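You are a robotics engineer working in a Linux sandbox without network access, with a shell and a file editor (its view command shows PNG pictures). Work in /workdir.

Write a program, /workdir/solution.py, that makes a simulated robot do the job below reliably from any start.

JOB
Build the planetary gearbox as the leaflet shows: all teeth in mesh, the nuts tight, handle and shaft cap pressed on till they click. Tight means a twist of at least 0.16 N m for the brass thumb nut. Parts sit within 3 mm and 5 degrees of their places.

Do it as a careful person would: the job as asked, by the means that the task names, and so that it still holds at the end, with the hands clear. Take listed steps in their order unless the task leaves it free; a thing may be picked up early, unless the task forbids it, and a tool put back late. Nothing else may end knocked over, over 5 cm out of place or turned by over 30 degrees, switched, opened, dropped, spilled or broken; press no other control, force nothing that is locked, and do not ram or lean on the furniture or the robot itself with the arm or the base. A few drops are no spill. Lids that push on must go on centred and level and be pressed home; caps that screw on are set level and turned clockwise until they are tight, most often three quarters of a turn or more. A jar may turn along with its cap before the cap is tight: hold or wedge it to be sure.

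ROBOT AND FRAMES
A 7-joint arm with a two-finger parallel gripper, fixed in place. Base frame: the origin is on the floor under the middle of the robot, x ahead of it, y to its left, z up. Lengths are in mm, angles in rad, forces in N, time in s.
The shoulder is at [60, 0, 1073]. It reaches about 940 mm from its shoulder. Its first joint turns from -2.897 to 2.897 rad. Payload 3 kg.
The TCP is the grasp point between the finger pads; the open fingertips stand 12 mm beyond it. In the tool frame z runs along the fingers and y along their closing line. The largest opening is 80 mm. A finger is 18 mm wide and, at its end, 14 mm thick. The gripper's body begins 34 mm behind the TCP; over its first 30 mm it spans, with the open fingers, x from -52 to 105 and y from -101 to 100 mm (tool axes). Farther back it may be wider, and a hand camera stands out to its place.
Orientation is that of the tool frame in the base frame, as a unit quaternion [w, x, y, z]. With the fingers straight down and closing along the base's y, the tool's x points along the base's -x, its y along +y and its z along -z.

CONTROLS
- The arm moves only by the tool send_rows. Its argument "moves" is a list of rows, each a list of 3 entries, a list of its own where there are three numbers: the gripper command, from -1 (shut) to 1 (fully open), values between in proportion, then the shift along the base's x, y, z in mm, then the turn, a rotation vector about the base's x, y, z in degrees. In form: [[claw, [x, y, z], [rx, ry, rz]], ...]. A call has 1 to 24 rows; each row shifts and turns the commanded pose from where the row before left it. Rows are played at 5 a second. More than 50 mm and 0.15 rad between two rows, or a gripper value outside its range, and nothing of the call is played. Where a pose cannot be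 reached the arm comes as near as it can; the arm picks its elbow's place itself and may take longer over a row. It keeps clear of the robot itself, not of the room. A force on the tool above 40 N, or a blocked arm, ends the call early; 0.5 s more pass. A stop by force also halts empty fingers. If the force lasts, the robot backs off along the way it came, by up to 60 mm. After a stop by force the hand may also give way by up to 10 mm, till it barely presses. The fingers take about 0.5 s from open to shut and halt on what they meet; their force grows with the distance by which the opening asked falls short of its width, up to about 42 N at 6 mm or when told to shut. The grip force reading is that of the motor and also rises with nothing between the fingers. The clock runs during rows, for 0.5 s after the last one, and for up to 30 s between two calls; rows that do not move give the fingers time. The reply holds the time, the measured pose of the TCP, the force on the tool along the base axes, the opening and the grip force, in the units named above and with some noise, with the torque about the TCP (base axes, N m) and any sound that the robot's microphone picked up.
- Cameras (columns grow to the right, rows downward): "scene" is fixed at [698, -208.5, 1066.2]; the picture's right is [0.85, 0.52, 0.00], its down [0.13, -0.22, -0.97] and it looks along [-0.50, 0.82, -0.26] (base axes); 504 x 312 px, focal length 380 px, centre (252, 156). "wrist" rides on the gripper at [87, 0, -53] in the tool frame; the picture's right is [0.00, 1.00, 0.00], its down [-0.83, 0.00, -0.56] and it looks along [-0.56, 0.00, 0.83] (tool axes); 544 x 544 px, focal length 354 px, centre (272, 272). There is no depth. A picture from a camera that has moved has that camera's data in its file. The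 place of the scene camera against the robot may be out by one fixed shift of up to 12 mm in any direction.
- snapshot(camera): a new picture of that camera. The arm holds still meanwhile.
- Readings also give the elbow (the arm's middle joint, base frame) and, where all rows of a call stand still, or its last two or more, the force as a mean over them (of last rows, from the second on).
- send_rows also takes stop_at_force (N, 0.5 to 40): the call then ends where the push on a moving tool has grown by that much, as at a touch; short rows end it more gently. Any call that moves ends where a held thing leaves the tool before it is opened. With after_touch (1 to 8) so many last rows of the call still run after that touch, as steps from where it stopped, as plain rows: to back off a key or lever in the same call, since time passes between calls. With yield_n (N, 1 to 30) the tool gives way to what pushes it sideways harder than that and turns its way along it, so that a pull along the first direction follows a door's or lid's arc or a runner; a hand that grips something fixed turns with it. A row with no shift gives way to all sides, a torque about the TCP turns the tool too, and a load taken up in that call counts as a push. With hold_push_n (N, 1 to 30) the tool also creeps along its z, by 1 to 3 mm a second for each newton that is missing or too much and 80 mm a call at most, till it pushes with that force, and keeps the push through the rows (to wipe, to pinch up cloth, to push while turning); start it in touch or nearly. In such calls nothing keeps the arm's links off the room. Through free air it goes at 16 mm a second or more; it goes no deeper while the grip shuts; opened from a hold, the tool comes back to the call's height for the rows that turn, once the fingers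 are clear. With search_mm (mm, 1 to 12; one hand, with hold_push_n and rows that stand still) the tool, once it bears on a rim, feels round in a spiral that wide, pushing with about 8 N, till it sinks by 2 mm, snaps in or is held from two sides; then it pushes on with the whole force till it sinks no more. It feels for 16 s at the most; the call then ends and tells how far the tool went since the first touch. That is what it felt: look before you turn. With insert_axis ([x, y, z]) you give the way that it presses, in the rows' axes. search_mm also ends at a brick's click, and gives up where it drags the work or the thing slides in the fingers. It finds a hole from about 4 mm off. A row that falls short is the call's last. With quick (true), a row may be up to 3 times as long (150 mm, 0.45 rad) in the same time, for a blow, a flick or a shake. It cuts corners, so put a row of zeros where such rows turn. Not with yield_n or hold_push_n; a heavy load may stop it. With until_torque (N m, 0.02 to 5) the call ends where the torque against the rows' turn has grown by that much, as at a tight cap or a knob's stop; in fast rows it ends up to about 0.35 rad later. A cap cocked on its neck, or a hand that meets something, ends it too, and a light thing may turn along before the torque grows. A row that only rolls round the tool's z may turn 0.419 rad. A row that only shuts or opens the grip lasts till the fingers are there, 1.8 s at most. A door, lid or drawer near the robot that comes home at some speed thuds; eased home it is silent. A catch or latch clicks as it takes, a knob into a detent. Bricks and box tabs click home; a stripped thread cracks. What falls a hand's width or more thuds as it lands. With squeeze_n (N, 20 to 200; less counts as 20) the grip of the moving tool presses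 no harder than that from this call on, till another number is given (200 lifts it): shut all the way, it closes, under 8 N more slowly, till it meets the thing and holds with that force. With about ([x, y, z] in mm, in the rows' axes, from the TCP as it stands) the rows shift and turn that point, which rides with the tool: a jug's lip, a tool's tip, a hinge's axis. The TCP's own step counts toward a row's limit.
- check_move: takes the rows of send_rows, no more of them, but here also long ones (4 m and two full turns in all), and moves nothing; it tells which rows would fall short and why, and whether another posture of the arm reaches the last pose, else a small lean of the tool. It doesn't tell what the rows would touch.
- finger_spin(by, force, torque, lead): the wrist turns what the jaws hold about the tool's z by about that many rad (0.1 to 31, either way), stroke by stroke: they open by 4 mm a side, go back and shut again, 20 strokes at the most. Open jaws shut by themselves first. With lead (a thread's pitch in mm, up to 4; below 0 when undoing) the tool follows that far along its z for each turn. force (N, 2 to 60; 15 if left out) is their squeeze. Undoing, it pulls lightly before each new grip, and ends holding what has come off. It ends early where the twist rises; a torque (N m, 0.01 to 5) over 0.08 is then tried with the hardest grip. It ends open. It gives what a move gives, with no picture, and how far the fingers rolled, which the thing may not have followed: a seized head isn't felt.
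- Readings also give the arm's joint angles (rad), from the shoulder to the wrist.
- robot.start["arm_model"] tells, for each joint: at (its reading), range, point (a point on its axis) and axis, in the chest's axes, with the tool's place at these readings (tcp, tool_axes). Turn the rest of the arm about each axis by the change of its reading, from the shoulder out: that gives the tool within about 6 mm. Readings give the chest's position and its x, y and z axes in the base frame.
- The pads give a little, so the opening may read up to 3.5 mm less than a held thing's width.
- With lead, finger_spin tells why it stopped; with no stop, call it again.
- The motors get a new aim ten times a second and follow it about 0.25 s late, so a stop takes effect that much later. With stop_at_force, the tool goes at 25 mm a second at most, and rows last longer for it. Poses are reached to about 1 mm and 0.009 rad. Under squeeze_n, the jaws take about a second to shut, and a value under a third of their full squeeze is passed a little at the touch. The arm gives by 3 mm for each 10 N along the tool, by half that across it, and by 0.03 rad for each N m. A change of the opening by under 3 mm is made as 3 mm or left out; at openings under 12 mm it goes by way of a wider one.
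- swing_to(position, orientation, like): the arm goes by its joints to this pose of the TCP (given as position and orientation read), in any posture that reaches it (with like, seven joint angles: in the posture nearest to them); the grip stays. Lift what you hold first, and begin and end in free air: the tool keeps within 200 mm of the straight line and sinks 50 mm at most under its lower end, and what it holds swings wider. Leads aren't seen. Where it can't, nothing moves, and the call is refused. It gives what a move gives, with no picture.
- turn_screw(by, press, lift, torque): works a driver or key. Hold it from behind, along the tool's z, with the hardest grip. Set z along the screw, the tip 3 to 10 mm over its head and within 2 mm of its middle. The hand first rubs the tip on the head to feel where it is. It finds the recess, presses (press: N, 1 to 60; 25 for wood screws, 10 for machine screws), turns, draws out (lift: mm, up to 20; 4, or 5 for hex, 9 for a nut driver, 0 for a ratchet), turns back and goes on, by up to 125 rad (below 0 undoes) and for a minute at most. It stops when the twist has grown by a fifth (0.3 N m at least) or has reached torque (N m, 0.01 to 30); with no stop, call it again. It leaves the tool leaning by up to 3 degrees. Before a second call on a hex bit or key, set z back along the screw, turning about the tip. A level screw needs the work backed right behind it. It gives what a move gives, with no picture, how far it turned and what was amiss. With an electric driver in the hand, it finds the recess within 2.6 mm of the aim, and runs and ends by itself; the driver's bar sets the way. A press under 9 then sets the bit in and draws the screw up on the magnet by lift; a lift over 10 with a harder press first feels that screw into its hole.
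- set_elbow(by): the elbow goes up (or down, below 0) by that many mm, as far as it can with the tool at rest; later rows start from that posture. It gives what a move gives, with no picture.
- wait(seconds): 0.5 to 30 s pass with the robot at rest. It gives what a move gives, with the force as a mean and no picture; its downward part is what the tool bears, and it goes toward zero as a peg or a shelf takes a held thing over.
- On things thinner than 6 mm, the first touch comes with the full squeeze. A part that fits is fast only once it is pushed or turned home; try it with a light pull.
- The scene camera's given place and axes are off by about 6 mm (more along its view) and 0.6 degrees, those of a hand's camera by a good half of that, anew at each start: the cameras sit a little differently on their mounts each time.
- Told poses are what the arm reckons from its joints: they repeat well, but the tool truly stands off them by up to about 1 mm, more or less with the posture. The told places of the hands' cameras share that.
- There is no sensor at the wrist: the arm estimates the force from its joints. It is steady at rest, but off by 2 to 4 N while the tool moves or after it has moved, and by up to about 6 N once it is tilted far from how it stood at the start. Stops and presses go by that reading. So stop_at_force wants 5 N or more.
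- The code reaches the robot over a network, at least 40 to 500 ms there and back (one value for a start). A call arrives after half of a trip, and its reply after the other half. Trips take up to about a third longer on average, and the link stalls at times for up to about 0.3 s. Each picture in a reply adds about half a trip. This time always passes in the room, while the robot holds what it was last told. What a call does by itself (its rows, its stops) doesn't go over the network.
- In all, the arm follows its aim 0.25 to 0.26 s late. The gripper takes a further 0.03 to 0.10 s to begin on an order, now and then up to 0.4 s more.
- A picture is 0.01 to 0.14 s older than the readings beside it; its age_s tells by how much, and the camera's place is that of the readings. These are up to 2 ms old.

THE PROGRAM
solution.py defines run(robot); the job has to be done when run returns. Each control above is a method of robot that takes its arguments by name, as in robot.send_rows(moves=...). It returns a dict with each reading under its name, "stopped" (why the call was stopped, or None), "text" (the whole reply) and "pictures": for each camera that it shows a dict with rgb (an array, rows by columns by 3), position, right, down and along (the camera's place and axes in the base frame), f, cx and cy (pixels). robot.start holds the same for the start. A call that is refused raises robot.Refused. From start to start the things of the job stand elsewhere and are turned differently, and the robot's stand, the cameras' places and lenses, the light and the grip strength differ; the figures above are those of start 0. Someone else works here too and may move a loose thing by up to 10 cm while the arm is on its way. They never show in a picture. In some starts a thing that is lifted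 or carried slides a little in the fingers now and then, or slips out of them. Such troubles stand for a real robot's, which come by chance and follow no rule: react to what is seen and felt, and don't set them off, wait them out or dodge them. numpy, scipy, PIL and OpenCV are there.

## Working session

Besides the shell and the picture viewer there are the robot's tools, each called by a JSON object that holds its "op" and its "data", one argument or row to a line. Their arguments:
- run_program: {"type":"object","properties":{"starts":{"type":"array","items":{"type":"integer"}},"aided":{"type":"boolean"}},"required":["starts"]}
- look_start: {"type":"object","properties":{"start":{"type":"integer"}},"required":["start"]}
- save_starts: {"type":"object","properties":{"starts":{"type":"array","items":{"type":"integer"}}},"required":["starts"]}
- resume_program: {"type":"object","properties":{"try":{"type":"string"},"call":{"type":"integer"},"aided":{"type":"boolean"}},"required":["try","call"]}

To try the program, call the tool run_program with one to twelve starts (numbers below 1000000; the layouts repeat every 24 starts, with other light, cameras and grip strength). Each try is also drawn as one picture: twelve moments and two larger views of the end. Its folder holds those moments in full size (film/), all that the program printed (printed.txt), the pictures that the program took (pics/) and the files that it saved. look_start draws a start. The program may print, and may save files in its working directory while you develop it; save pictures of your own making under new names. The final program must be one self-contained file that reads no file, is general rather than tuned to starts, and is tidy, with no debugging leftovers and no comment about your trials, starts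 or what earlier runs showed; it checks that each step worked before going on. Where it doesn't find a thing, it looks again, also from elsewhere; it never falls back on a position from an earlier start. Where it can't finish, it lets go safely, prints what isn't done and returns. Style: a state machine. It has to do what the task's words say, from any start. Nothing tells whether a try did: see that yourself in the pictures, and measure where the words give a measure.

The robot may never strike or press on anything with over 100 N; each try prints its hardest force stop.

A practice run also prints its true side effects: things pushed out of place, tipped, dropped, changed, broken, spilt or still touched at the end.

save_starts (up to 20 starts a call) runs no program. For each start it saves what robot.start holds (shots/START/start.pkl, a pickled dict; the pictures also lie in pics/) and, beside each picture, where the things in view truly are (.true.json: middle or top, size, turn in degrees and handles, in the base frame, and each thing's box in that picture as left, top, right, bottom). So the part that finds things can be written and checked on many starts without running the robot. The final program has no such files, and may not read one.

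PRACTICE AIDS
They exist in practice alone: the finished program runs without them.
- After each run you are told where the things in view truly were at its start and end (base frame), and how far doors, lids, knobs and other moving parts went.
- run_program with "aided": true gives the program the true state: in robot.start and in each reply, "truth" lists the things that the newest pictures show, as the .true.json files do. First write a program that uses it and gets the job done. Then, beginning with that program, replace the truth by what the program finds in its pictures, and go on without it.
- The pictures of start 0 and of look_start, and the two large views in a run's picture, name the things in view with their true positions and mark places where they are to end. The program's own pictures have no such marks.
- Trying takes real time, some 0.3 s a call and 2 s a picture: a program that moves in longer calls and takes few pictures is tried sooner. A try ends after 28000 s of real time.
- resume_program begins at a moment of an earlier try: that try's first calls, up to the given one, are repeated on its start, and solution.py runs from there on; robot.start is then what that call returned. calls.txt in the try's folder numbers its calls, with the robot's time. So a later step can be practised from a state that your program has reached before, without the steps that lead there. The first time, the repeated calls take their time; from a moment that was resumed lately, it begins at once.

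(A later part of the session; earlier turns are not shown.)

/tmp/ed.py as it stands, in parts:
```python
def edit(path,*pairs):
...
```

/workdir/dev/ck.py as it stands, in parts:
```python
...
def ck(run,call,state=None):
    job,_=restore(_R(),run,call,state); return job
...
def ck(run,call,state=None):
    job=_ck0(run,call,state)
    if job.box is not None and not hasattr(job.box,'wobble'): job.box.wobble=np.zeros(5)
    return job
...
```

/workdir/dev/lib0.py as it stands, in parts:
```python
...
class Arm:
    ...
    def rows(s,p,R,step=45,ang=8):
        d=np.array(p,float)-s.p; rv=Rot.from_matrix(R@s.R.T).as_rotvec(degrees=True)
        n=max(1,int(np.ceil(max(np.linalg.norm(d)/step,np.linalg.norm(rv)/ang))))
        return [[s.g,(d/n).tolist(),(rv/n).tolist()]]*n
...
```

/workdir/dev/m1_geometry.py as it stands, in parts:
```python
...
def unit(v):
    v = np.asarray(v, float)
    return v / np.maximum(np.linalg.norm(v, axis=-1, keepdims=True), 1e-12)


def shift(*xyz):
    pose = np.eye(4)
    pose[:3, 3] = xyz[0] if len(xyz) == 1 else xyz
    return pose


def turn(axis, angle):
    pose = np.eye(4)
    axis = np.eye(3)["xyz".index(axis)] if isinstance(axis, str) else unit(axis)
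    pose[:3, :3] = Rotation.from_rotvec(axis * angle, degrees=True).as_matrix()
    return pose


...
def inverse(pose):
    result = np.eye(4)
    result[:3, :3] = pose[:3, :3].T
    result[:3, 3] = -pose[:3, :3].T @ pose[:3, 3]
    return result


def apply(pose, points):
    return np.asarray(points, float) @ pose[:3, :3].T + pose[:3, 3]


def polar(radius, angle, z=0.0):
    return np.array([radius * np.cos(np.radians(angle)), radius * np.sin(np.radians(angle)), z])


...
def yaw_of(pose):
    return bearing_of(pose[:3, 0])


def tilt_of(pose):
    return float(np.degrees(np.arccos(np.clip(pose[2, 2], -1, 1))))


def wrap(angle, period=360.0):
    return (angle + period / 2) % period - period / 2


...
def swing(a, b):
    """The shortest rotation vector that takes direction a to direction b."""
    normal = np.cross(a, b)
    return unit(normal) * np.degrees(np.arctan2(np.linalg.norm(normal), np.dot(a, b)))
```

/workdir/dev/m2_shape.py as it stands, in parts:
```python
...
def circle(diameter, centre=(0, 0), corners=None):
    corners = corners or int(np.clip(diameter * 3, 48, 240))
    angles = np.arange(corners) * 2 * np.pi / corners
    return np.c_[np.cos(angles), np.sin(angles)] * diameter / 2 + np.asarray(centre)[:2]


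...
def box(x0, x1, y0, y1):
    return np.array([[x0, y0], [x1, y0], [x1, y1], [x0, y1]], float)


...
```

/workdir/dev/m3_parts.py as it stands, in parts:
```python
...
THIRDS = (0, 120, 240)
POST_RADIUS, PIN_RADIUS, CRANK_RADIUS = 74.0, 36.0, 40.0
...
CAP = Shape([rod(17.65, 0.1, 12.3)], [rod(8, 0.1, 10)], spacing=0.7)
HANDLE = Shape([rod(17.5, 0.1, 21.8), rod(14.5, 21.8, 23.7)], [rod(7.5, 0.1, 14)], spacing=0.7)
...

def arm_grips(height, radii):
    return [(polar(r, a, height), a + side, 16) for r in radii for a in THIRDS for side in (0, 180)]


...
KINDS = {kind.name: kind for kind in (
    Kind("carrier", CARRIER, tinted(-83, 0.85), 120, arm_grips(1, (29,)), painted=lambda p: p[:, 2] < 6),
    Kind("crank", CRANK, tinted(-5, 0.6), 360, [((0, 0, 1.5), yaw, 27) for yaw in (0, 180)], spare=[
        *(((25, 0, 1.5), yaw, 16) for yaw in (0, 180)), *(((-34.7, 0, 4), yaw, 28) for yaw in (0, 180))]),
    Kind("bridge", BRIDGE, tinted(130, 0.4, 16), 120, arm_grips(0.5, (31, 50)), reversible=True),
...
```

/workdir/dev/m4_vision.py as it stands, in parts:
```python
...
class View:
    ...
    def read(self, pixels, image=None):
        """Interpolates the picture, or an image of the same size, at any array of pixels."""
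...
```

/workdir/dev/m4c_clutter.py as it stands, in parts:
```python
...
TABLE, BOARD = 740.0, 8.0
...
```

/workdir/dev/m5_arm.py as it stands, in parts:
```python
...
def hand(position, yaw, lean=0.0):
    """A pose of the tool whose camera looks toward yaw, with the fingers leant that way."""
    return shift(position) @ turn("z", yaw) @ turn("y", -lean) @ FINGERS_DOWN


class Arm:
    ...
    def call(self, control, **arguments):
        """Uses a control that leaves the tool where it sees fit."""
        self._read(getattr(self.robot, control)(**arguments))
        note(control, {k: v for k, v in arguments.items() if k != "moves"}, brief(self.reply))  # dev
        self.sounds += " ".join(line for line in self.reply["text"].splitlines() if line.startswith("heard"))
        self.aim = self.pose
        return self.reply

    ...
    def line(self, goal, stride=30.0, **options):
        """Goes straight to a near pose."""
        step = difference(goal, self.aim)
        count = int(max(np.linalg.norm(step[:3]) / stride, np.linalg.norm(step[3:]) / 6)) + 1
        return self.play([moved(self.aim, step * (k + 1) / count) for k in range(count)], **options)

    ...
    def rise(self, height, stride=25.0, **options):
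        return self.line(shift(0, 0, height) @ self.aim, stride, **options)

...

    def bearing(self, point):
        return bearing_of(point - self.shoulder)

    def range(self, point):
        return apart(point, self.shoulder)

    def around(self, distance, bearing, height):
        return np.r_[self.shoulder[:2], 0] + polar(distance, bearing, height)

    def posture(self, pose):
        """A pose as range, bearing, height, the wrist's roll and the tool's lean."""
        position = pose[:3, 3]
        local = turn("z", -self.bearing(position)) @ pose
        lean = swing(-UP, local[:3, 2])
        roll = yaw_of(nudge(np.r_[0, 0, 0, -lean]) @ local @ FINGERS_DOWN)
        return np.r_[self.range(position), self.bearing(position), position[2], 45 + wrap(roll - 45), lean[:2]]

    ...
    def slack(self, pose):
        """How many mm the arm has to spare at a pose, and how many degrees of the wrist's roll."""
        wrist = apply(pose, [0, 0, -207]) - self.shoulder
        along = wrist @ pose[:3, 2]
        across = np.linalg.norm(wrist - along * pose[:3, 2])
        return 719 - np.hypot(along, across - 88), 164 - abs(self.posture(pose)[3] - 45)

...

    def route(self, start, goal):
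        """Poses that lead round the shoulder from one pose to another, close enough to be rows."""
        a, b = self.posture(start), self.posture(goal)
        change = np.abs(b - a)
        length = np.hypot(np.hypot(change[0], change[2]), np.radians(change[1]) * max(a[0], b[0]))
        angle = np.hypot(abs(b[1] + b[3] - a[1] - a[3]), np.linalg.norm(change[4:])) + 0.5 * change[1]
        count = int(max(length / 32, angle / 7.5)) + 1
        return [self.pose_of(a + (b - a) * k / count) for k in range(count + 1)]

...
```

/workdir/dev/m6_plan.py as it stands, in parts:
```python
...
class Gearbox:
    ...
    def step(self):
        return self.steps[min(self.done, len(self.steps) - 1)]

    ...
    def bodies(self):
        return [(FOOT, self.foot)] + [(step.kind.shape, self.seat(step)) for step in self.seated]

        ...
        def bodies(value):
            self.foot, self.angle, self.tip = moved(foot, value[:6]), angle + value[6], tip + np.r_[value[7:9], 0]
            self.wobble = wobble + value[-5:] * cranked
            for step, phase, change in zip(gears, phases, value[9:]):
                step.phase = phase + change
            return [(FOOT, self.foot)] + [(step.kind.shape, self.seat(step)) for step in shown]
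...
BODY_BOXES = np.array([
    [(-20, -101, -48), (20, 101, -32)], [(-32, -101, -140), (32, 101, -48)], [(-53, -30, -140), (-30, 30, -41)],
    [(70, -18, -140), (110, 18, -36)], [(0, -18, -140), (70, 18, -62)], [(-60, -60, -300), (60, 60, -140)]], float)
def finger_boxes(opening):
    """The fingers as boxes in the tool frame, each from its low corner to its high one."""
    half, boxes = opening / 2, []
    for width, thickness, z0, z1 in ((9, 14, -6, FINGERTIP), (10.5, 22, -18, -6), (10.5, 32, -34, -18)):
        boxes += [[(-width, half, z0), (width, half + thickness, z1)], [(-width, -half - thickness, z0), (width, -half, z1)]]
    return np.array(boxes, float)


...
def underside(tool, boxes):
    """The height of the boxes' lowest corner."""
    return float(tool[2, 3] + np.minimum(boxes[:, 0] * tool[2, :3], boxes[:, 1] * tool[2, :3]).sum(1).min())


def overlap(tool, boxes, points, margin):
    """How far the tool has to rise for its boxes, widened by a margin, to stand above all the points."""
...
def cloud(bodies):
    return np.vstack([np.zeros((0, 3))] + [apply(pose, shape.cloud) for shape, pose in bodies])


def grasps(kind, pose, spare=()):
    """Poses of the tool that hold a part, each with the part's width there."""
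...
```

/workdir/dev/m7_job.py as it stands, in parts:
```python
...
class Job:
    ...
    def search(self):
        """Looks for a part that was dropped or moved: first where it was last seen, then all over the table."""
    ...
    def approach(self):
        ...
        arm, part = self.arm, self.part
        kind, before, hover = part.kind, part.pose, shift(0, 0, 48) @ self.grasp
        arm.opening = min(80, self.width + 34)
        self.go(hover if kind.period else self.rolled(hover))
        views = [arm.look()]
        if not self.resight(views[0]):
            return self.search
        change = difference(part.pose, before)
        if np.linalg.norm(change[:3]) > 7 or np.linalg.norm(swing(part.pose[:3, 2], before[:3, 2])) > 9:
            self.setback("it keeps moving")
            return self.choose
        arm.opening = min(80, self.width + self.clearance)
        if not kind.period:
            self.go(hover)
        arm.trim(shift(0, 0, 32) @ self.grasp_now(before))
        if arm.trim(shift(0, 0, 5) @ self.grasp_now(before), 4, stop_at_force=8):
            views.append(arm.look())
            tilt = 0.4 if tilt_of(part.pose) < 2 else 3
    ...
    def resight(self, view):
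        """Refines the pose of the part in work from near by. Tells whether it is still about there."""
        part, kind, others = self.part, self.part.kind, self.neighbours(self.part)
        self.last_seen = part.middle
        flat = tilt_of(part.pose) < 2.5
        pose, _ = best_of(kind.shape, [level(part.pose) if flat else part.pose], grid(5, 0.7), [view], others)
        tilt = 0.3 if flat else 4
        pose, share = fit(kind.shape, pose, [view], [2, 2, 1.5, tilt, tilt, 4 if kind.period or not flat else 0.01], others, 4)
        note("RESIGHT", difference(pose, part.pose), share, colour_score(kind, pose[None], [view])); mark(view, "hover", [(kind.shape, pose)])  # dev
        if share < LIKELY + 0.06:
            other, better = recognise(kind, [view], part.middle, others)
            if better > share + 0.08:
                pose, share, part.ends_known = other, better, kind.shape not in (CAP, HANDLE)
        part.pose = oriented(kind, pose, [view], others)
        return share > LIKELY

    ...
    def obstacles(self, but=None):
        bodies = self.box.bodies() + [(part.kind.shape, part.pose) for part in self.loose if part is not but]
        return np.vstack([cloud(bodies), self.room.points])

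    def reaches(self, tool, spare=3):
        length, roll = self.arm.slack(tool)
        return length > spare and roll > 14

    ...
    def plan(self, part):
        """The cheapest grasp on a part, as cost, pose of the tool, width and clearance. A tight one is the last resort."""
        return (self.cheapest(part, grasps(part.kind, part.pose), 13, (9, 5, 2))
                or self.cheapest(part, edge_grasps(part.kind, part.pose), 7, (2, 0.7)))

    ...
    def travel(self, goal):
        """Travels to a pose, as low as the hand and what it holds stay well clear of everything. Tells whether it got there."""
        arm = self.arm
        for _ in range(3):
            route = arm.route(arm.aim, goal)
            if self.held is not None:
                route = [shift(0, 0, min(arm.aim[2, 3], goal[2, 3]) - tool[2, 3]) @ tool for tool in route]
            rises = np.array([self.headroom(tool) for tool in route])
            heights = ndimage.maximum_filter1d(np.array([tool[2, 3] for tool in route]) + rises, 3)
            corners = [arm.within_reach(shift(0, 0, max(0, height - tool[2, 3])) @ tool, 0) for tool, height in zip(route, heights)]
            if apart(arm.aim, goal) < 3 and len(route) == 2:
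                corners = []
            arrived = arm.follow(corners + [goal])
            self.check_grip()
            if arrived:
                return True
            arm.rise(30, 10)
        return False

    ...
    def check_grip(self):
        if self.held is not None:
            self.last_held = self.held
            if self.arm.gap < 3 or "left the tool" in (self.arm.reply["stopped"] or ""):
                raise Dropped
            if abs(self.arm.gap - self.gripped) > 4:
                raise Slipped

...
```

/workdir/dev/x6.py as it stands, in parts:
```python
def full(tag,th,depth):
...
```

```bash
cd /workdir; cat dev/m1_geometry.py dev/m4b_search.py; cat dev/ck.py; cat dev/build.py
```

```text
import copy
import functools
import itertools

import cv2
import numpy as np
from scipy import ndimage
from scipy.spatial import cKDTree
from scipy.spatial.transform import Rotation

# ----------------------------------------------------------------------------------------------
# Geometry. Poses are 4 x 4 matrices, lengths are in mm and angles in degrees.
# ----------------------------------------------------------------------------------------------

UP = np.array([0.0, 0.0, 1.0])


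def unit(v):
    v = np.asarray(v, float)
    return v / np.maximum(np.linalg.norm(v, axis=-1, keepdims=True), 1e-12)


def shift(*xyz):
    pose = np.eye(4)
    pose[:3, 3] = xyz[0] if len(xyz) == 1 else xyz
    return pose


def turn(axis, angle):
    pose = np.eye(4)
    axis = np.eye(3)["xyz".index(axis)] if isinstance(axis, str) else unit(axis)
    pose[:3, :3] = Rotation.from_rotvec(axis * angle, degrees=True).as_matrix()
    return pose


def nudge(step):
    """The pose that a shift and a rotation vector (six numbers) make."""
    pose = shift(step[:3])
    pose[:3, :3] = Rotation.from_rotvec(step[3:6], degrees=True).as_matrix()
    return pose


def difference(pose, start):
    """The shift and the rotation vector, in the outer frame, that lead from start to pose."""
    rotation = Rotation.from_matrix(pose[:3, :3] @ start[:3, :3].T).as_rotvec(degrees=True)
    return np.r_[pose[:3, 3] - start[:3, 3], rotation]


def moved(pose, step):
    """The inverse of difference: the pose after a shift and a turn about its own origin."""
    result = nudge(np.r_[0, 0, 0, step[3:6]]) @ pose
    result[:3, 3] = pose[:3, 3] + step[:3]
    return result


def inverse(pose):
    result = np.eye(4)
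    result[:3, :3] = pose[:3, :3].T
    result[:3, 3] = -pose[:3, :3].T @ pose[:3, 3]
    return result


def apply(pose, points):
    return np.asarray(points, float) @ pose[:3, :3].T + pose[:3, 3]


def polar(radius, angle, z=0.0):
    return np.array([radius * np.cos(np.radians(angle)), radius * np.sin(np.radians(angle)), z])


def bearing_of(vector):
    return float(np.degrees(np.arctan2(vector[1], vector[0])))


def yaw_of(pose):
    return bearing_of(pose[:3, 0])


def tilt_of(pose):
    return float(np.degrees(np.arccos(np.clip(pose[2, 2], -1, 1))))


def wrap(angle, period=360.0):
    return (angle + period / 2) % period - period / 2


def apart(a, b):
    """The level distance between two poses or points."""
    a, b = (np.asarray(v)[:2, 3] if np.ndim(v) == 2 else np.asarray(v)[:2] for v in (a, b))
    return float(np.linalg.norm(a - b))


def level(pose):
    """The same pose with its z axis set upright."""
    return moved(pose, np.r_[0, 0, 0, swing(pose[:3, 2], UP)])


def swing(a, b):
    """The shortest rotation vector that takes direction a to direction b."""
    normal = np.cross(a, b)
    return unit(normal) * np.degrees(np.arctan2(np.linalg.norm(normal), np.dot(a, b)))


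# ----------------------------------------------------------------------------------------------
# Search: colour proposes places, a swarm of poses closes in on each, and the edges decide.
# ----------------------------------------------------------------------------------------------

def plan_view(paint, views, centre, radius, height, step=2.0):
    """A level grid of points round a centre, and how much of a paint the views show on each."""
    line = np.arange(-radius, radius + 1, step)
    ground = np.dstack([*np.meshgrid(centre[0] + line, centre[1] + line), np.full((len(line),) * 2, height)])
    total, weight = np.zeros(ground.shape[:2]), np.full(ground.shape[:2], 1e-14)
    for view in views:
        local = apply(inverse(view.eye), ground)
        pixels = view.pixels(local)
        trust = view.read(pixels, view.free) * (local[..., 2] > 20) / np.sum(local ** 2, 2) ** 2
        total += view.read(pixels, view.painted(paint)) / 255 * trust
        weight += trust
    return ground, total / weight


def propose(kind, views, centre, radius, heights):
    """Points near a centre, at any of the heights, where a part's paint gathers; the likeliest first."""
    grounds, covers = zip(*(plan_view(kind.paint, views, centre, radius, height) for height in heights))
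    responses = np.array([cv2.filter2D(cover, -1, kind.template) for cover in covers])
    best, layer = responses.max(0), responses.argmax(0)
    peaks = np.argwhere((best == ndimage.maximum_filter(best, int(kind.shape.radius / 2) * 2 + 1)) & (best > 0.05))
    return [grounds[layer[peak]][peak] for peak in sorted(map(tuple, peaks), key=lambda peak: -best[peak])]


def colour_score(kind, poses, views):
    """For each pose: the paint on the part's faces less the paint just outside its contour."""
    paint, count = np.zeros((2, len(poses), 2))
    for view in views:
        placed = (inverse(view.eye) @ poses).astype(np.float32)
        turned, offset = placed[:, :3, :3].transpose(0, 2, 1), placed[:, None, :3, 3]
        sights = -(offset @ placed[:, :3, :3])[:, 0] - kind.shape.middle
        points = np.array([kind.outlook(k) for k in np.argmax(sights @ SIGHTS.T, 1).tolist()])
        pixels = view.pixels(points @ turned[:, None] + offset[:, None])
        shown = view.read(pixels, view.free) > 127
        paint += np.sum(view.read(pixels, view.painted(kind.paint)) * shown, 2) / 255
        count += shown.sum(2)
    return paint / (count + 5) @ [1, -1]


def scatter(poses, middle, distance, angles, chance):
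    """The poses, each shifted and turned about the part's middle at random."""
    count = len(poses)
    spin = Rotation.from_rotvec(chance.normal(size=(count, 3)) * angles, degrees=True)
    result = poses.copy()
    result[:, :3, :3] = spin.as_matrix() @ poses[:, :3, :3]
    result[:, :3, 3] += (poses[:, :3, :3] - result[:, :3, :3]) @ middle + chance.normal(size=(count, 3)) * distance
    return result


def swarm(kind, views, point, low, high):
    """The pose near a point, tilted from low to high, that best explains the part's paint, and its score."""
    chance, shape = np.random.default_rng(0), kind.shape
    count = 600 if kind.period or high > low else 200
    angles = np.c_[chance.uniform(0, 360, count), chance.uniform(low, high, count), chance.uniform(0, 360, count)]
    poses = np.tile(np.eye(4), (count, 1, 1))
    poses[:, :3, :3] = Rotation.from_euler("ZYZ", angles, degrees=True).as_matrix()
    poses[:, :3, 3] = point - poses[:, :3, :3] @ shape.middle + chance.normal(size=(count, 3)) * (3 + shape.radius / 20)
    leaning = shape.radius > 25 and high > low
    poses[:, 2, 3] += leaning * chance.uniform(0, 0.8, count) * shape.radius * np.sin(np.radians(angles[:, 1]))
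    for size, kept in ((10, 32), (8, 32), (6, 24)) * leaning + ((4, 24), (3, 20), (2.2, 14), (1.6, 10), (1.2, 6), (0.8, 4), (0.5, 3)):
        best = poses[np.argsort(-colour_score(kind, poses, views))[:kept]]
        angles = np.degrees(size / shape.reach) * np.array([high > low, high > low, 1])
        poses = np.vstack([best, scatter(np.repeat(best, 160 // kept, 0), shape.middle, size * 0.7, angles, chance)])
    scores = colour_score(kind, poses, views)
    return float(scores.max()), poses[np.argmax(scores)]


def nearest_views(views, point, count=3):
    """The views that show a point best."""
    views = [view for view in views if view.shows(point)]
    return sorted(views, key=lambda v: np.linalg.norm(v.eye[:3, 3] - point) * (1 + np.sum((v.project(point) / v.centre - 1) ** 4)))[:count]


def lowest(shape, pose):
    return float(apply(pose, shape.point[shape.sharp])[:, 2].min())


def sharpen(kind, pose, views, others, free):
    """Brings a rough pose onto the edges: first its place and turn, then all that is free."""
    shape = kind.shape
    shifts = (grid(2.4, 1.2)[:, None] + np.outer([-4, -2, 0, 2, 4], UP)).reshape(-1, 3)
    angles = {30: range(0, 30, 5), 60: range(0, 60, 5)}.get(kind.period, range(0, 120, 2) if shape is RING else [0])
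    if len(angles) > 1:
        pose, _ = best_of(shape, [pose @ turn("z", a) for a in angles], shifts[::3], views[:2], others)
    pose, _ = best_of(shape, [pose], shifts, views, others)
    tilt = 6 if free else 0.3
    return fit(shape, pose, views, [2, 2, 2, tilt, tilt, 6], others, 3.5)


def tidied(kind, pose):
    """The same part's pose with the needless freedom taken out: right way up, and its y axis level if it is round."""
    if kind.reversible and tilt_of(pose) > 90:
        pose = pose @ shift(2 * kind.shape.middle) @ turn("x", 180)
    if not kind.period and tilt_of(pose) > 1:
        pose = pose @ turn("z", bearing_of(pose[2, :2]))
    return pose


def oriented(kind, pose, views, others):
    """The pose, or the overturned one if the views show a nut's boss, or the cap's or handle's hole, at the other end."""
    shape = kind.shape
    other = tidied(kind, pose @ shift(0, 0, 15.6 if shape is NUT else shape.top) @ turn("x", 180))
    if shape is NUT:
        return max(pose, other, key=lambda end: evidence(NUT, end, views, others))
    if shape in (CAP, HANDLE):
        return other if sum(hollowness(view, other) - hollowness(view, pose) for view in views) > 0.06 else pose
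    return pose


def recognise(kind, views, point, others, tumbled=False):
    """The best pose of a part near a point, and the share of its edges that the views show there."""
    attitudes = [(0, 0), (3, 28)]
    if kind.period <= 60:
        attitudes += [(90, 90)] + [(180, 180)] * (tumbled and not kind.reversible) + [(25, 90), (90, 170)] * tumbled
    elif tumbled:
        attitudes += [(25, 60)]
    best = 0.0, None, 0.0
    for low, high in attitudes:
        colour, pose = swarm(kind, views, point, low, high)
        if colour > 0.22:
            pose, share = sharpen(kind, pose, views, others, high > low)
            merit = share - 0.05 * (high > low) - 0.02 * (low > 0)
            if merit > best[0] and colour_score(kind, pose[None], views)[0] > 0.15:
                best = merit, oriented(kind, tidied(kind, pose), views, others), share
        if best[0] > 0.66 and not tumbled and kind.shape is not HANDLE or colour < 0.15 and not tumbled:
            break
    return best[1], best[2]


def hollowness(view, pose):
    """How much a view speaks for a hole in a part's underside, darker than all of its rim, or against it."""
    if -pose[:3, 2] @ unit(view.eye[:3, 3] - pose[:3, 3]) < 0.33 or not view.shows(pose[:3, 3]):
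        return 0.0

    def brightness(radii, height, percentile):
        points = apply(pose, [[polar(r, a, height) for r in radii] for a in range(0, 360, 30)])
        return np.percentile(view.read(view.project(points)).mean((1, 2)), percentile) + 5
    darker = max(brightness((5.2, 6, 6.8), height, 10) / brightness((0.5, 1.2, 2), height, 50) for height in range(-3, 4))
    return float(np.clip(np.log(darker), 0, 0.5) - 0.2)
"""helpers: load a checkpoint offline"""
exec(open('/workdir/dev/rv.py').read().split("if __name__")[0])
exec(open('/workdir/dev/devhead.py').read())
def note(*a):
    if VERB[0]: print(*a)
VERB=[0]
def mark(*a): pass
class _R:
    class Refused(Exception): pass
def ck(run,call,state=None):
    job,_=restore(_R(),run,call,state); return job
_ck0=ck
def ck(run,call,state=None):
    job=_ck0(run,call,state)
    if job.box is not None and not hasattr(job.box,'wobble'): job.box.wobble=np.zeros(5)
    return job
_ck1=ck
def ck(run,call,state=None):
    job=_ck1(run,call,state)
    if not hasattr(job,'missed'): job.missed=[]
    return job
"""build.py [extra.py ...] -> /workdir/solution.py (dev build);  build.py final -> clean build"""
import glob,sys,re
final=sys.argv[1:]==['final']
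src=''.join(open(f).read() for f in sorted(glob.glob('/workdir/dev/m[0-9]*_*.py')))
if final:
    src=''.join(l for l in src.splitlines(True) if not l.rstrip().endswith('# dev'))
    src=re.sub(r'return keep\((.*)\)\n',r'return \1\n',src)
elif sys.argv[1:2]==['resume']:
    src+='\n'+open('/workdir/dev/devhead.py').read()+f'''
def run(robot):
    job,first=restore(_Counted(robot),{sys.argv[2]!r},{int(sys.argv[3])}); job.first=first
    experiment(job)
def experiment(job): job.run()
'''+''.join('\n'+open(f).read() for f in sys.argv[4:])
else:
    src+='\n'+open('/workdir/dev/devhead.py').read()+''.join('\n'+open(f).read() for f in sys.argv[1:])
compile(src,'solution.py','exec')
open('/workdir/solution.py','w').write(src); print(len(src.splitlines()),'lines')
```

```bash
cd /workdir; cp -r dev dev_bak028; cat > /tmp/e.py <<'EOF'
exec(open('/workdir/dev/ck.py').read())
import glob,pickle,re
for run in ['025_start50','025_start51','025_start28','025_start53','025_start31','025_start34']:
    cs=sorted(int(re.search(r'c(\d+)\.pkl',f).group(1)) for f in glob.glob(f'/workdir/runs/{run}/c[0-9]*.pkl'))
    out=[]
    for c in cs[::6]:
        try: job=ck(run,c)
        except Exception as e: continue
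        a=job.arm; r=a.reply
        w=apply(a.pose,[0,0,-207])-a.shoulder; e=np.array(r['elbow'])-a.shoulder
        out.append(np.cross(unit(w*[1,1,0]),e)[2])
    print(run,np.round(out).astype(int))
print(r.keys())
EOF
time python /tmp/e.py; cat dev/devhead.py
```

```text
import pickle as _pickle
_LOG=[None]; VIEWS=[]
np.set_printoptions(precision=2,suppress=True,linewidth=200)
def note(*a):
    if _LOG[0] is None: _LOG[0]=open('log.txt','a')
    print(*a,file=_LOG[0],flush=True)
def brief(r):
    skip=('clock','position','orientation','force','ft_torque','finger_gap','gripper_force','joint angles','elbow','chest','joints allow')
    extra=[l for l in r['text'].split('\n') if not l.startswith(skip) and l.strip()]
    return 't%.1f p%s F%s T%s gap%.1f q7 %.2f %s'%(r['clock'],r['position'],r['force'],r['ft_torque'],r['finger_gap'],r['joint angles'][6],' | '.join(extra)[:600])
def keep(view):
    view.number=len(VIEWS); VIEWS.append(0)
    _pickle.dump(dict(rgb=view.rgb.astype(np.uint8),tool=view.tool,gap=view.gap,f=view.focal,centre=view.centre,mount=view.camera.mount),open('v%03d.pkl'%view.number,'wb'))
    note('VIEW',view.number)
    return view
def mark(view,tag,bodies):
    _pickle.dump((view.number,view.camera.mount,[([k for k,v in globals().items() if v is s and k.isupper()][0],p) for s,p in bodies]),open('m%03d_%s.pkl'%(view.number,tag),'wb'))
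CALLS=[0]
class _Counted:
    def __init__(s,robot): s._r=robot; s.start=robot.start; s.Refused=robot.Refused
    def __getattr__(s,name):
        f=getattr(s._r,name)
        def g(**k):
            r=f(**k); CALLS[0]+=1; return r
        return g
def _named():
    d={'S'+k:v for k,v in globals().items() if isinstance(v,Shape) and k.isupper()}; d.update({'K'+k:v for k,v in KINDS.items()}); return d
def checkpoint(job,state):
    ids={id(v):k for k,v in _named().items()}; ids[id(job.robot)]='robot'
    if job.room is not None and not getattr(job.room,'_saved',0):
        _pickle.dump(job.room.__dict__,open('room.pkl','wb')); job.room._saved=1
    if job.room is not None: ids[id(job.room)]='room'
    classes={id(v):'C'+k for k,v in globals().items() if isinstance(v,type)}
    class P(_pickle.Pickler):
        def persistent_id(s,o): return ids.get(id(o)) or (classes.get(id(o)) if isinstance(o,type) and o.__module__==Job.__module__ else None)
    reply=job.arm.reply; job.arm.reply={k:v for k,v in reply.items() if k not in('pictures','truth')}
    try: P(open('c%04d_%s.pkl'%(CALLS[0],state.__name__),'wb')).dump(({k:v for k,v in job.__dict__.items() if not callable(v) or k=='robot'},state.__name__,len(VIEWS)))
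    except Exception as e: note('no checkpoint',e)
    job.arm.reply=reply
def restore(robot,run,call,state=None):
    import glob
    names=_named(); names['robot']=robot
    room=Surroundings.__new__(Surroundings); room.__dict__=_pickle.load(open(f'/workdir/runs/{run}/room.pkl','rb')); room._saved=0; names['room']=room
    class U(_pickle.Unpickler):
        def persistent_load(s,k): return globals()[k[1:]] if k[0]=='C' else names[k]
    import os
    f=sorted(glob.glob(f'/workdir/runs/{run}/c{call:04d}_{state or "*"}.pkl'),key=os.path.getmtime)[0]
    d,name,views=U(open(f,'rb')).load()
    job=Job.__new__(Job)
    try: Job.__init__(job,type('R',(),{'start':dict(d['arm'].reply,arm_model={'point':[[60,0,0]]})})())
    except Exception as e: pass
    job.__dict__.update(d); CALLS[0]=call; VIEWS[:]=[0]*views
    return job,getattr(job,name,None)
def run(robot):
    Job(_Counted(robot)).run()Traceback (most recent call last):
  File "/tmp/e.py", line 4, in <module>
    cs=sorted(int(re.search(r'c(\d+)\.pkl',f).group(1)) for f in glob.glob(f'/workdir/runs/{run}/c[0-9]*.pkl'))
  File "/tmp/e.py", line 4, in <genexpr>
    cs=sorted(int(re.search(r'c(\d+)\.pkl',f).group(1)) for f in glob.glob(f'/workdir/runs/{run}/c[0-9]*.pkl'))
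                  ^^^^^^^^^^^^^^^^^^^^^^^^^^^^^^^^^
AttributeError: 'NoneType' object has no attribute 'group'

real	0m1.169s
user	0m1.089s
sys	0m0.091s
```

```bash
cd /workdir; sed -i "s/r'c(\\\\d+)\\\\.pkl'/r'\/c(\\\\d+)_'/" /tmp/e.py; time python /tmp/e.py
```

```text
025_start50 [  1 -10  10 -18  -4 -10  29   4  18   7 -13  16 -21   8  30  32   2  17  15   1  25   7  12  28  22   2  32   5  38  28  34   1  32  51  90  35  -7  28 109 104  67]
025_start51 [  1   0   3 -63 -12  33 -12 -24 -17  -1 -25  22 -33 -15 -14 -14 -40  -3 -25 -26 -25  -3  -3  -5 -17 -18  -5  43   9  45  21  59   0  28   6  26   4 -16]
025_start28 [ 30  -5  -6 -28  38   9  15  -4  15 -10 -37 -42 -26 -10 -11  13  12  -7  22  -1  -5  29  10  12  31  28   2 -71  23  36  57  63  25  86  42 -12  40  13]
025_start53 [  59  -61  -60  -59  -42  -57  -51  -72  -82  -58  -58  -53  -84  -45  -77  -75  -57  -47  -46  -56  -49  -50   -3  -52  -81  -12  -87  -42  -89  -30  -29  -41  -38  -41 -135  -74  -34]
025_start31 [  8   1   4  11  39   7  18 -13   6 -17 -19 -43 -38 -25 -20 -69  -5 -17 -13  -1 -27 -18  -9 -15 -23 -10 -23 -12 -33 -19  17 -52  -1 -36  14 -23 -35]
025_start34 [  0   6   4  21 -29  10 -13 -11  -3 -36   3 -21 -17 -12 -18 -67 -14 -15 -16 -30 -38 -22 -15 -10 -13 -13 -10 -13   6 -40 -14 -48 -15 -16  51  20]
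dict_keys(['stopped', 'text', 'clock', 'position', 'orientation', 'force', 'mean force', 'ft_torque', 'finger_gap', 'gripper_force', 'joint angles', 'elbow', "joints allow a turn about the tool's z of", 'chest position', 'chest axes'])
real	0m1.331s
user	0m1.212s
sys	0m0.180s
```

```bash
cd /workdir; cat > /tmp/e1.py <<'EOF'
exec(open('/workdir/dev/ed.py').read())
edit('m4b_search.py',
('''def oriented(kind, pose, views, others):''','''def likest(kind, pose, old):
    """The same part's pose, turned about its axis as near to an older one as its symmetry allows."""
    angle = yaw_of(inverse(pose) @ old)
    return pose @ turn("z", angle - wrap(angle, kind.period) if kind.period else angle)


def oriented(kind, pose, views, others):'''))
edit('m7_job.py',
('''                pose, share, part.ends_known = other, better, kind.shape not in (CAP, HANDLE)
''','''                pose, share, part.ends_known = likest(kind, other, part.pose), better, kind.shape not in (CAP, HANDLE)
'''),
('''        if np.linalg.norm(change[:3]) > 7 or np.linalg.norm(swing(part.pose[:3, 2], before[:3, 2])) > 9:
''','''        tipped = np.linalg.norm(swing(part.pose[:3, 2], before[:3, 2]))
        if np.linalg.norm(change[:3]) > 7 or tipped > 9 or np.linalg.norm(change[3:]) > 16:
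'''),
('''        for _ in range(3):
            route = arm.route(arm.aim, goal)
''','''        for attempt in range(3):
            if attempt == 2:
                arm.unwind()
            arm.lift_elbow(40 if attempt else 90)
            self.check_grip()
            route = arm.route(goal)
'''))
edit('m5_arm.py',
('''    def bearing(self, point):''','''    def lift_elbow(self, leeway):
        """Brings the elbow back up if it has drifted off to a side by more than a leeway."""
        for _ in range(2):
            ahead = unit((self.wrist(self.pose) - self.shoulder) * [1, 1, 0])
            if abs(np.cross(ahead, self.reply["elbow"] - self.shoulder)[2]) > leeway:
                self.call("set_elbow", by=200)

    def unwind(self):
        """Swings the arm into its plainest posture, if it gets high enough over the table for that."""
        self.rise(max(0, TABLE + 260 - self.pose[2, 3]))
        bearing = self.bearing(self.pose[:3, 3])
        goal = hand(self.around(520, bearing, TABLE + 280), bearing)
        if self.pose[2, 3] > TABLE + 200:
            with contextlib.suppress(self.robot.Refused):
                self.call("swing_to", position=goal[:3, 3].tolist(), like=[np.radians(bearing), 0, 0, 2, 0, 1, 0],
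                          orientation=np.roll(Rotation.from_matrix(goal[:3, :3]).as_quat(), 1).tolist())

    @staticmethod
    def wrist(pose):
        return apply(pose, [0, 0, -207])

    def bearing(self, point):'''),
('''        wrist = apply(pose, [0, 0, -207]) - self.shoulder
''','''        wrist = self.wrist(pose) - self.shoulder
'''),
('''    def route(self, start, goal):
        """Poses that lead round the shoulder from one pose to another, close enough to be rows."""
        a, b = self.posture(start), self.posture(goal)
''','''    def route(self, goal):
        """Poses that lead round the shoulder to a goal, close enough to be rows."""
        a, b = self.posture(self.aim), self.posture(goal)
        roll = -np.degrees(self.reply["joint angles"][6])
        a[3] = roll + wrap(a[3] - roll)
'''))
edit('m1_geometry.py',('import copy\n','import contextlib\nimport copy\n'))
edit('m3_parts.py',
('''def arm_grips(height, radii):''','''def pin_grips(points, width):
    return [(point, yaw, width) for point in points for yaw in range(0, 360, 30)]


def arm_grips(height, radii):'''),
('''arm_grips(1, (29,)), painted=lambda p: p[:, 2] < 6),''','''arm_grips(1, (29,)), painted=lambda p: p[:, 2] < 6,
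         spare=pin_grips([polar(PIN_RADIUS, a, 11) for a in THIRDS], 7.7)),'''),
('''*(((-34.7, 0, 4), yaw, 28) for yaw in (0, 180))]),''','''*(((-34.7, 0, 4), yaw, 28) for yaw in (0, 180)),
        *pin_grips([(CRANK_RADIUS, 0, 13)], 6.9)]),'''))
EOF
python /tmp/e1.py; cat dev/ed.py; grep -n "swing_to" runs/028*/log.txt | cut -c1-300 | head; cat dev/x11.py | head -50; grep -n "arm.route\|\.route(" dev/*.py
```

```text
def edit(path,*pairs):
    path='/workdir/dev/'+path; s=open(path).read()
    for old,new in pairs:
        if isinstance(old,tuple):
            assert s.count(old[0])==1,(path,old[0],s.count(old[0]))
            a=s.index(old[0]); b=s.index(old[1],a+1) if old[1] else len(s); s=s[:a]+new+s[b:]
        else:
            assert s.count(old)==1,(path,old,s.count(old)); s=s.replace(old,new)
    open(path,'w').write(s)
169:swing_to {'position': [445.6725658119236, 459.6266658713868, 960.0], 'orientation': [0.0, -0.42261826174069944, 0.9063077870366499, 0.0], 'like': [0.87, 0.4, 0, 2, 0, 0.8, 0]} t118.2 p[445.9, 458.8, 959.7] F[-0.2, -1.2, -0.2] T[-0.08, 0.1, -0.07] gap80.1 q7 0.02 
def run(robot):
    robot=_Counted(robot); arm=Arm(robot)
    def show(tag):
        r=arm.reply; note("S",tag,'t%.1f'%r['clock'],np.round(r['joint angles'],2),np.round(r['elbow']),arm.posture(arm.pose).round(1),r['stopped'])
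    def go(rng,b,z,roll,lean):
        goal=hand(arm.around(rng,b,z),b+roll,lean); ok=arm.follow(arm.route(arm.aim,goal)); show(f'go {rng} {b} {z} {roll} {lean} {ok}')
    def elbow(by):
        try: arm.call("set_elbow",by=by); show(f'elbow {by}')
        except robot.Refused as e: note("S refused",e)
    show('start'); elbow(200); go(600,50,900,0,0); elbow(200); elbow(-60); elbow(-60); elbow(200); elbow(30)
    go(760,70,860,60,0); elbow(-40); elbow(100); go(450,40,900,150,0); elbow(-30); elbow(100)
    for b in (80,100,110,120,130,0,-30,-60):
        go(480,b,960,0,-15); elbow(100); go(420,b,960,0,-15); go(380,b,960,0,-15); go(480,b,960,0,0)
    go(420,50,960,0,-15); elbow(-80); elbow(-80); go(420,70,960,0,-15); go(420,90,960,0,-15); elbow(200); go(420,90,960,0,-15)
    elbow(-80); elbow(-80)
    goal=hand(arm.around(600,50,960),50,0)
    try: arm.call("swing_to",position=goal[:3,3].tolist(),orientation=np.roll(Rotation.from_matrix(goal[:3,:3]).as_quat(),1).tolist(),like=[0.87,0.4,0,2,0,0.8,0]); show('swing')
    except robot.Refused as e: note("S refused",e)
dev/m7_job.py:969:            route = arm.route(goal)
dev/x11.py:6:        goal=hand(arm.around(rng,b,z),b+roll,lean); ok=arm.follow(arm.route(arm.aim,goal)); show(f'go {rng} {b} {z} {roll} {lean} {ok}')
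```

```bash
cd /workdir; sed -i 's/like=\[np.radians(bearing), 0, 0, 2, 0, 1, 0\]/like=[np.radians(bearing), 0.2, 0, 2, 0, 0.8, 0]/' dev/m5_arm.py; cat > /tmp/e.py <<'EOF'
exec(open('/workdir/dev/ck.py').read())
import time
for run,c in (('027_start101',447),('027_start101',112),('027_start99',362),('027_start48',312),('027_start48',394),('027_start99',268),('027_start107',117),('027_start107',620)):
    try: job=ck(run,c,'choose')
    except Exception as e:
        print(run,c,'ERR',e, [f for f in sorted(__import__('glob').glob(f'/workdir/runs/{run}/c0*')) if abs(int(f.split('/c')[-1][:4])-c)<6]); continue
    kind=job.box.step.kind
    for part in job.loose:
        if part.kind is kind:
            t=time.time(); part.failed=[]; p=job.plan(part)
            print(run,c,kind.name,(inverse(job.box.foot)@part.pose)[:3,3].round(1),'tilt',round(tilt_of(part.pose)),'range',round(job.arm.range(part.middle)),p and (round(p[0],1),p[2],p[3],job.arm.posture(p[1]).round()),round(time.time()-t,1))
EOF
time python /tmp/e.py
```

```text
027_start101 447 carrier [16.5 15.5 12.3] tilt 0 range 653 (np.float64(8.6), 7.7, 7, array([663.,  64., 779.,  42.,   0.,  -0.])) 17.1
027_start101 112 crank [-208.4  -29.     7.6] tilt 0 range 592 (np.float64(12.1), 6.9, 7, array([636.,  40., 773.,  23.,   0.,   0.])) 2.1
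027_start99 362 crank [ 42.2 -89.4   6.8] tilt 26 range 734 (np.float64(19.5), 6.9, 7, array([773.,  46., 773., -63.,  18.,  -4.])) 2.3
027_start48 312 collar [-2.6 94.6 11.2] tilt 90 range 684 None 2.8
027_start48 394 handle [ -27.4 -249.7   32.1] tilt 180 range 574 None 14.9
027_start99 268 nut [   9.7 -275.8    9.4] tilt 0 range 650 (np.float64(12.4), 24, 13, array([650.,  32., 764., -40.,   0.,   0.])) 0.4
027_start99 268 nut [ -27.3 -115.7   14.9] tilt 180 range 660 (np.float64(201.1), np.float64(23.365280255680236), 13, array([658.,  47., 758.,  33.,  13., -19.])) 5.7
027_start99 268 nut [66.5 21.6 25.7] tilt 180 range 805 None 3.8
027_start107 117 cap [  -2.8 -185.6   17. ] tilt 90 range 609 None 2.8
027_start107 620 sun [ 88.7 -78.1  24.4] tilt 109 range 740 None 0.8
real	0m53.287s
user	0m53.433s
sys	0m0.044s
```

```bash
cd /workdir; cat dev/m4c_clutter.py; cat > /tmp/e.py <<'EOF'
exec(open('/workdir/dev/ck.py').read())
import matplotlib
EOF
python /tmp/e.py 2>&1 | tail -1
cat > /tmp/top.py <<'EOF'
exec(open('/workdir/dev/ck.py').read())
from PIL import Image
def top(job,part,R=150,s=1.6,extra=()):
    n=int(2*R*s); im=np.full((n,n,3),255,np.uint8); c=part.middle
    def dots(p,col):
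        for q in p:
            u,v=int((q[0]-c[0]+R)*s),int((c[1]-q[1]+R)*s)
            if 0<=u<n and 0<=v<n: cv2.circle(im,(u,v),1,col,-1)
    dots(job.room.boards,(235,215,170)); dots(job.room.points,(255,120,120))
    dots(cloud(job.box.bodies()),(90,90,90)); dots(cloud([(p.kind.shape,p.pose) for p in job.loose if p is not part]),(80,80,255))
    dots(apply(part.pose,part.kind.shape.cloud),(0,170,0))
    for p,col in extra: dots(p,col)
    d=unit((job.arm.shoulder-c)*[1,1,0]); cv2.line(im,(n//2,n//2),(int(n/2+d[0]*60),int(n/2-d[1]*60)),(0,0,0),1)
    return im
CASES=(('027_start48',312),('027_start48',394),('027_start99',268),('027_start107',117),('027_start107',620))
if __name__=='__main__':
    ims=[]
    for run,c in CASES:
        job=ck(run,c,'choose'); part=[p for p in job.loose if p.kind is job.box.step.kind][-1]
        ims.append(top(job,part))
        cand=list(grasps(part.kind,part.pose))
        pts=job.obstacles(part)
        r=[(job.reaches(t) and job.reaches(shift(0,0,60)@t), underside(t,BODY_BOXES)>job.room.table+1, overlap(t,finger_boxes(w+7),pts,0.7)<0, overlap(t,BODY_BOXES,pts,0.7)<0) for t,w in cand]
        print(run,c,len(cand),np.sum(r,0),np.all(r,1).sum())
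    ims.append(ims[0]*0)
    Image.fromarray(np.vstack([np.hstack(ims[:3]),np.hstack(ims[3:])])).save('/workdir/pics/a.png')
EOF
python /tmp/top.py
```

```text
# ----------------------------------------------------------------------------------------------
# The surroundings: the leaflet and the cloth to keep clear of, the boards to put things down on.
# ----------------------------------------------------------------------------------------------

TABLE, BOARD = 740.0, 8.0


def stereo_points(views):
    """Points of anything with a pattern, from features that two views share."""
    sift, points = cv2.SIFT_create(900, contrastThreshold=0.015), [np.zeros((0, 3))]
    features = [sift.detectAndCompute(view.rgb.mean(2).astype(np.uint8), view.free) for view in views]
    for (a, (spots_a, marks_a)), (b, (spots_b, marks_b)) in itertools.combinations(zip(views, features), 2):
        base = b.eye[:3, 3] - a.eye[:3, 3]
        if len(spots_a) < 2 or len(spots_b) < 2 or not 50 < np.linalg.norm(base) < 330:
            continue
        pairs = [m for m, n in cv2.BFMatcher().knnMatch(marks_a, marks_b, k=2) if m.distance < 0.8 * n.distance]
        if pairs:
            ray_a = a.rays([spots_a[m.queryIdx].pt for m in pairs])
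            ray_b = b.rays([spots_b[m.trainIdx].pt for m in pairs])
            normal = np.cross(ray_a, ray_b)
            length = np.sum(np.cross(base, ray_b) * normal, 1) / (np.sum(normal ** 2, 1) + 1e-12)
            good = (np.abs(unit(normal) @ base) < 2) & (length > 80) & (length < 800)
            points.append(a.eye[:3, 3] + ray_a[good] * length[good, None])
    return np.vstack(points)


def leaflet_points(views, table):
    """Points on the steep printed sheet that stands on the table, if the views show one."""
    points = stereo_points(views)
    points = points[points[:, 2] > table + 15]
    chance, best = np.random.default_rng(0), points[:0]
    for _ in range(1500 if len(points) > 15 else 0):
        a, b, c = points[chance.choice(len(points), 3, replace=False)]
        normal = np.cross(b - a, c - a)
        near = points[np.abs((points - a) @ unit(normal)) < 4]
        if np.linalg.norm(normal) > 1000 and 0.2 < abs(unit(normal)[2]) < 0.75 and len(near) > len(best):
            best = near
    if len(best) < 15:
        return points[:0]
    middle = best.mean(0)
    normal = np.linalg.svd(best - middle, full_matrices=False)[2][2]
    along = unit(np.cross(UP, normal))
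    upward = np.cross(normal, along)
    left, right = np.percentile((best - middle) @ along, [1, 99])
    spare = max(50, 420 - (right - left))
    across, up = np.meshgrid(np.arange(left - spare, right + spare, 8), np.arange(0, 310, 8))
    bottom = middle + upward * (table - middle[2]) / upward[2]
    return bottom + across.reshape(-1, 1) * along + up.reshape(-1, 1) * upward


def patches(cover, smallest):
    """The connected patches of a plan view that have at least so many cells."""
    labels, count = ndimage.label(ndimage.binary_opening(cover > 0.5, iterations=2))
    return [labels == k for k in range(1, count + 1) if np.sum(labels == k) >= smallest]


class Surroundings:
    """What the survey shows of the table besides the parts."""

    def __init__(self, views, foot):
        self.table = foot[2, 3]
        self.leaflet = leaflet_points(views, self.table)
        ground, cover = plan_view(CLOTH, views, foot[:3, 3], 660, self.table + 10, 4)
        heaps = [np.zeros((0, 3))]
        for patch in patches(cover, 420):
            height = np.minimum(25 + 8 * ndimage.distance_transform_edt(ndimage.binary_closing(patch, iterations=3)), 115)
            heaps.append((ground + height[..., None] * UP)[patch][::3])
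        self.cloth = np.vstack(heaps)
        ground, cover = plan_view(wood, views, foot[:3, 3], 660, self.table + BOARD, 4)
        boards, room = np.zeros(cover.shape, np.uint8), np.zeros(cover.shape)
        for patch in patches(cover, 1200):
            corners = cv2.boxPoints(cv2.minAreaRect(np.argwhere(patch)[:, ::-1].astype(np.int32)))
            cv2.fillConvexPoly(boards, np.round(corners).astype(np.int32), 1)
            room += 4 * ndimage.distance_transform_edt(patch)
        self.boards = ground[::2, ::2][boards[::2, ::2] > 0] - 2.5 * UP
        self.spots, self.room = ground[::3, ::3][room[::3, ::3] > 20], room[::3, ::3][room[::3, ::3] > 20]
        self.points = np.vstack([self.leaflet, self.cloth, self.boards])

    def add_spot(self, point, room):
        """Notes the place of a part, where there will be room once it is taken."""
        self.spots, self.room = np.vstack([self.spots, np.r_[point[:2], self.table + BOARD]]), np.r_[self.room, room + 15]

    def ground(self, point):
        """The height of the table or the board under a point; near a board's edge, the table's."""
        return self.table + BOARD * (np.sum(np.linalg.norm(self.boards[:, :2] - point[:2], axis=1) < 24) >= 26)

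    def covers(self, point):
        """Tells whether a point lies under the leaflet or the cloth."""
        tall = np.vstack([self.leaflet[self.leaflet[:, 2] > self.table + 10], self.cloth[self.cloth[:, 2] > self.table + 55]])
        return bool(np.any(np.linalg.norm(tall[:, :2] - point[:2], axis=1) < 9))
ModuleNotFoundError: No module named 'matplotlib'
027_start48 312 48 [37 48  0  3] 0
027_start48 394 288 [240 288   0 160] 0
027_start99 268 198 [ 51 198  77   5] 0
027_start107 117 48 [48 48  0 39] 0
027_start107 620 32 [10 32  0 10] 0
```

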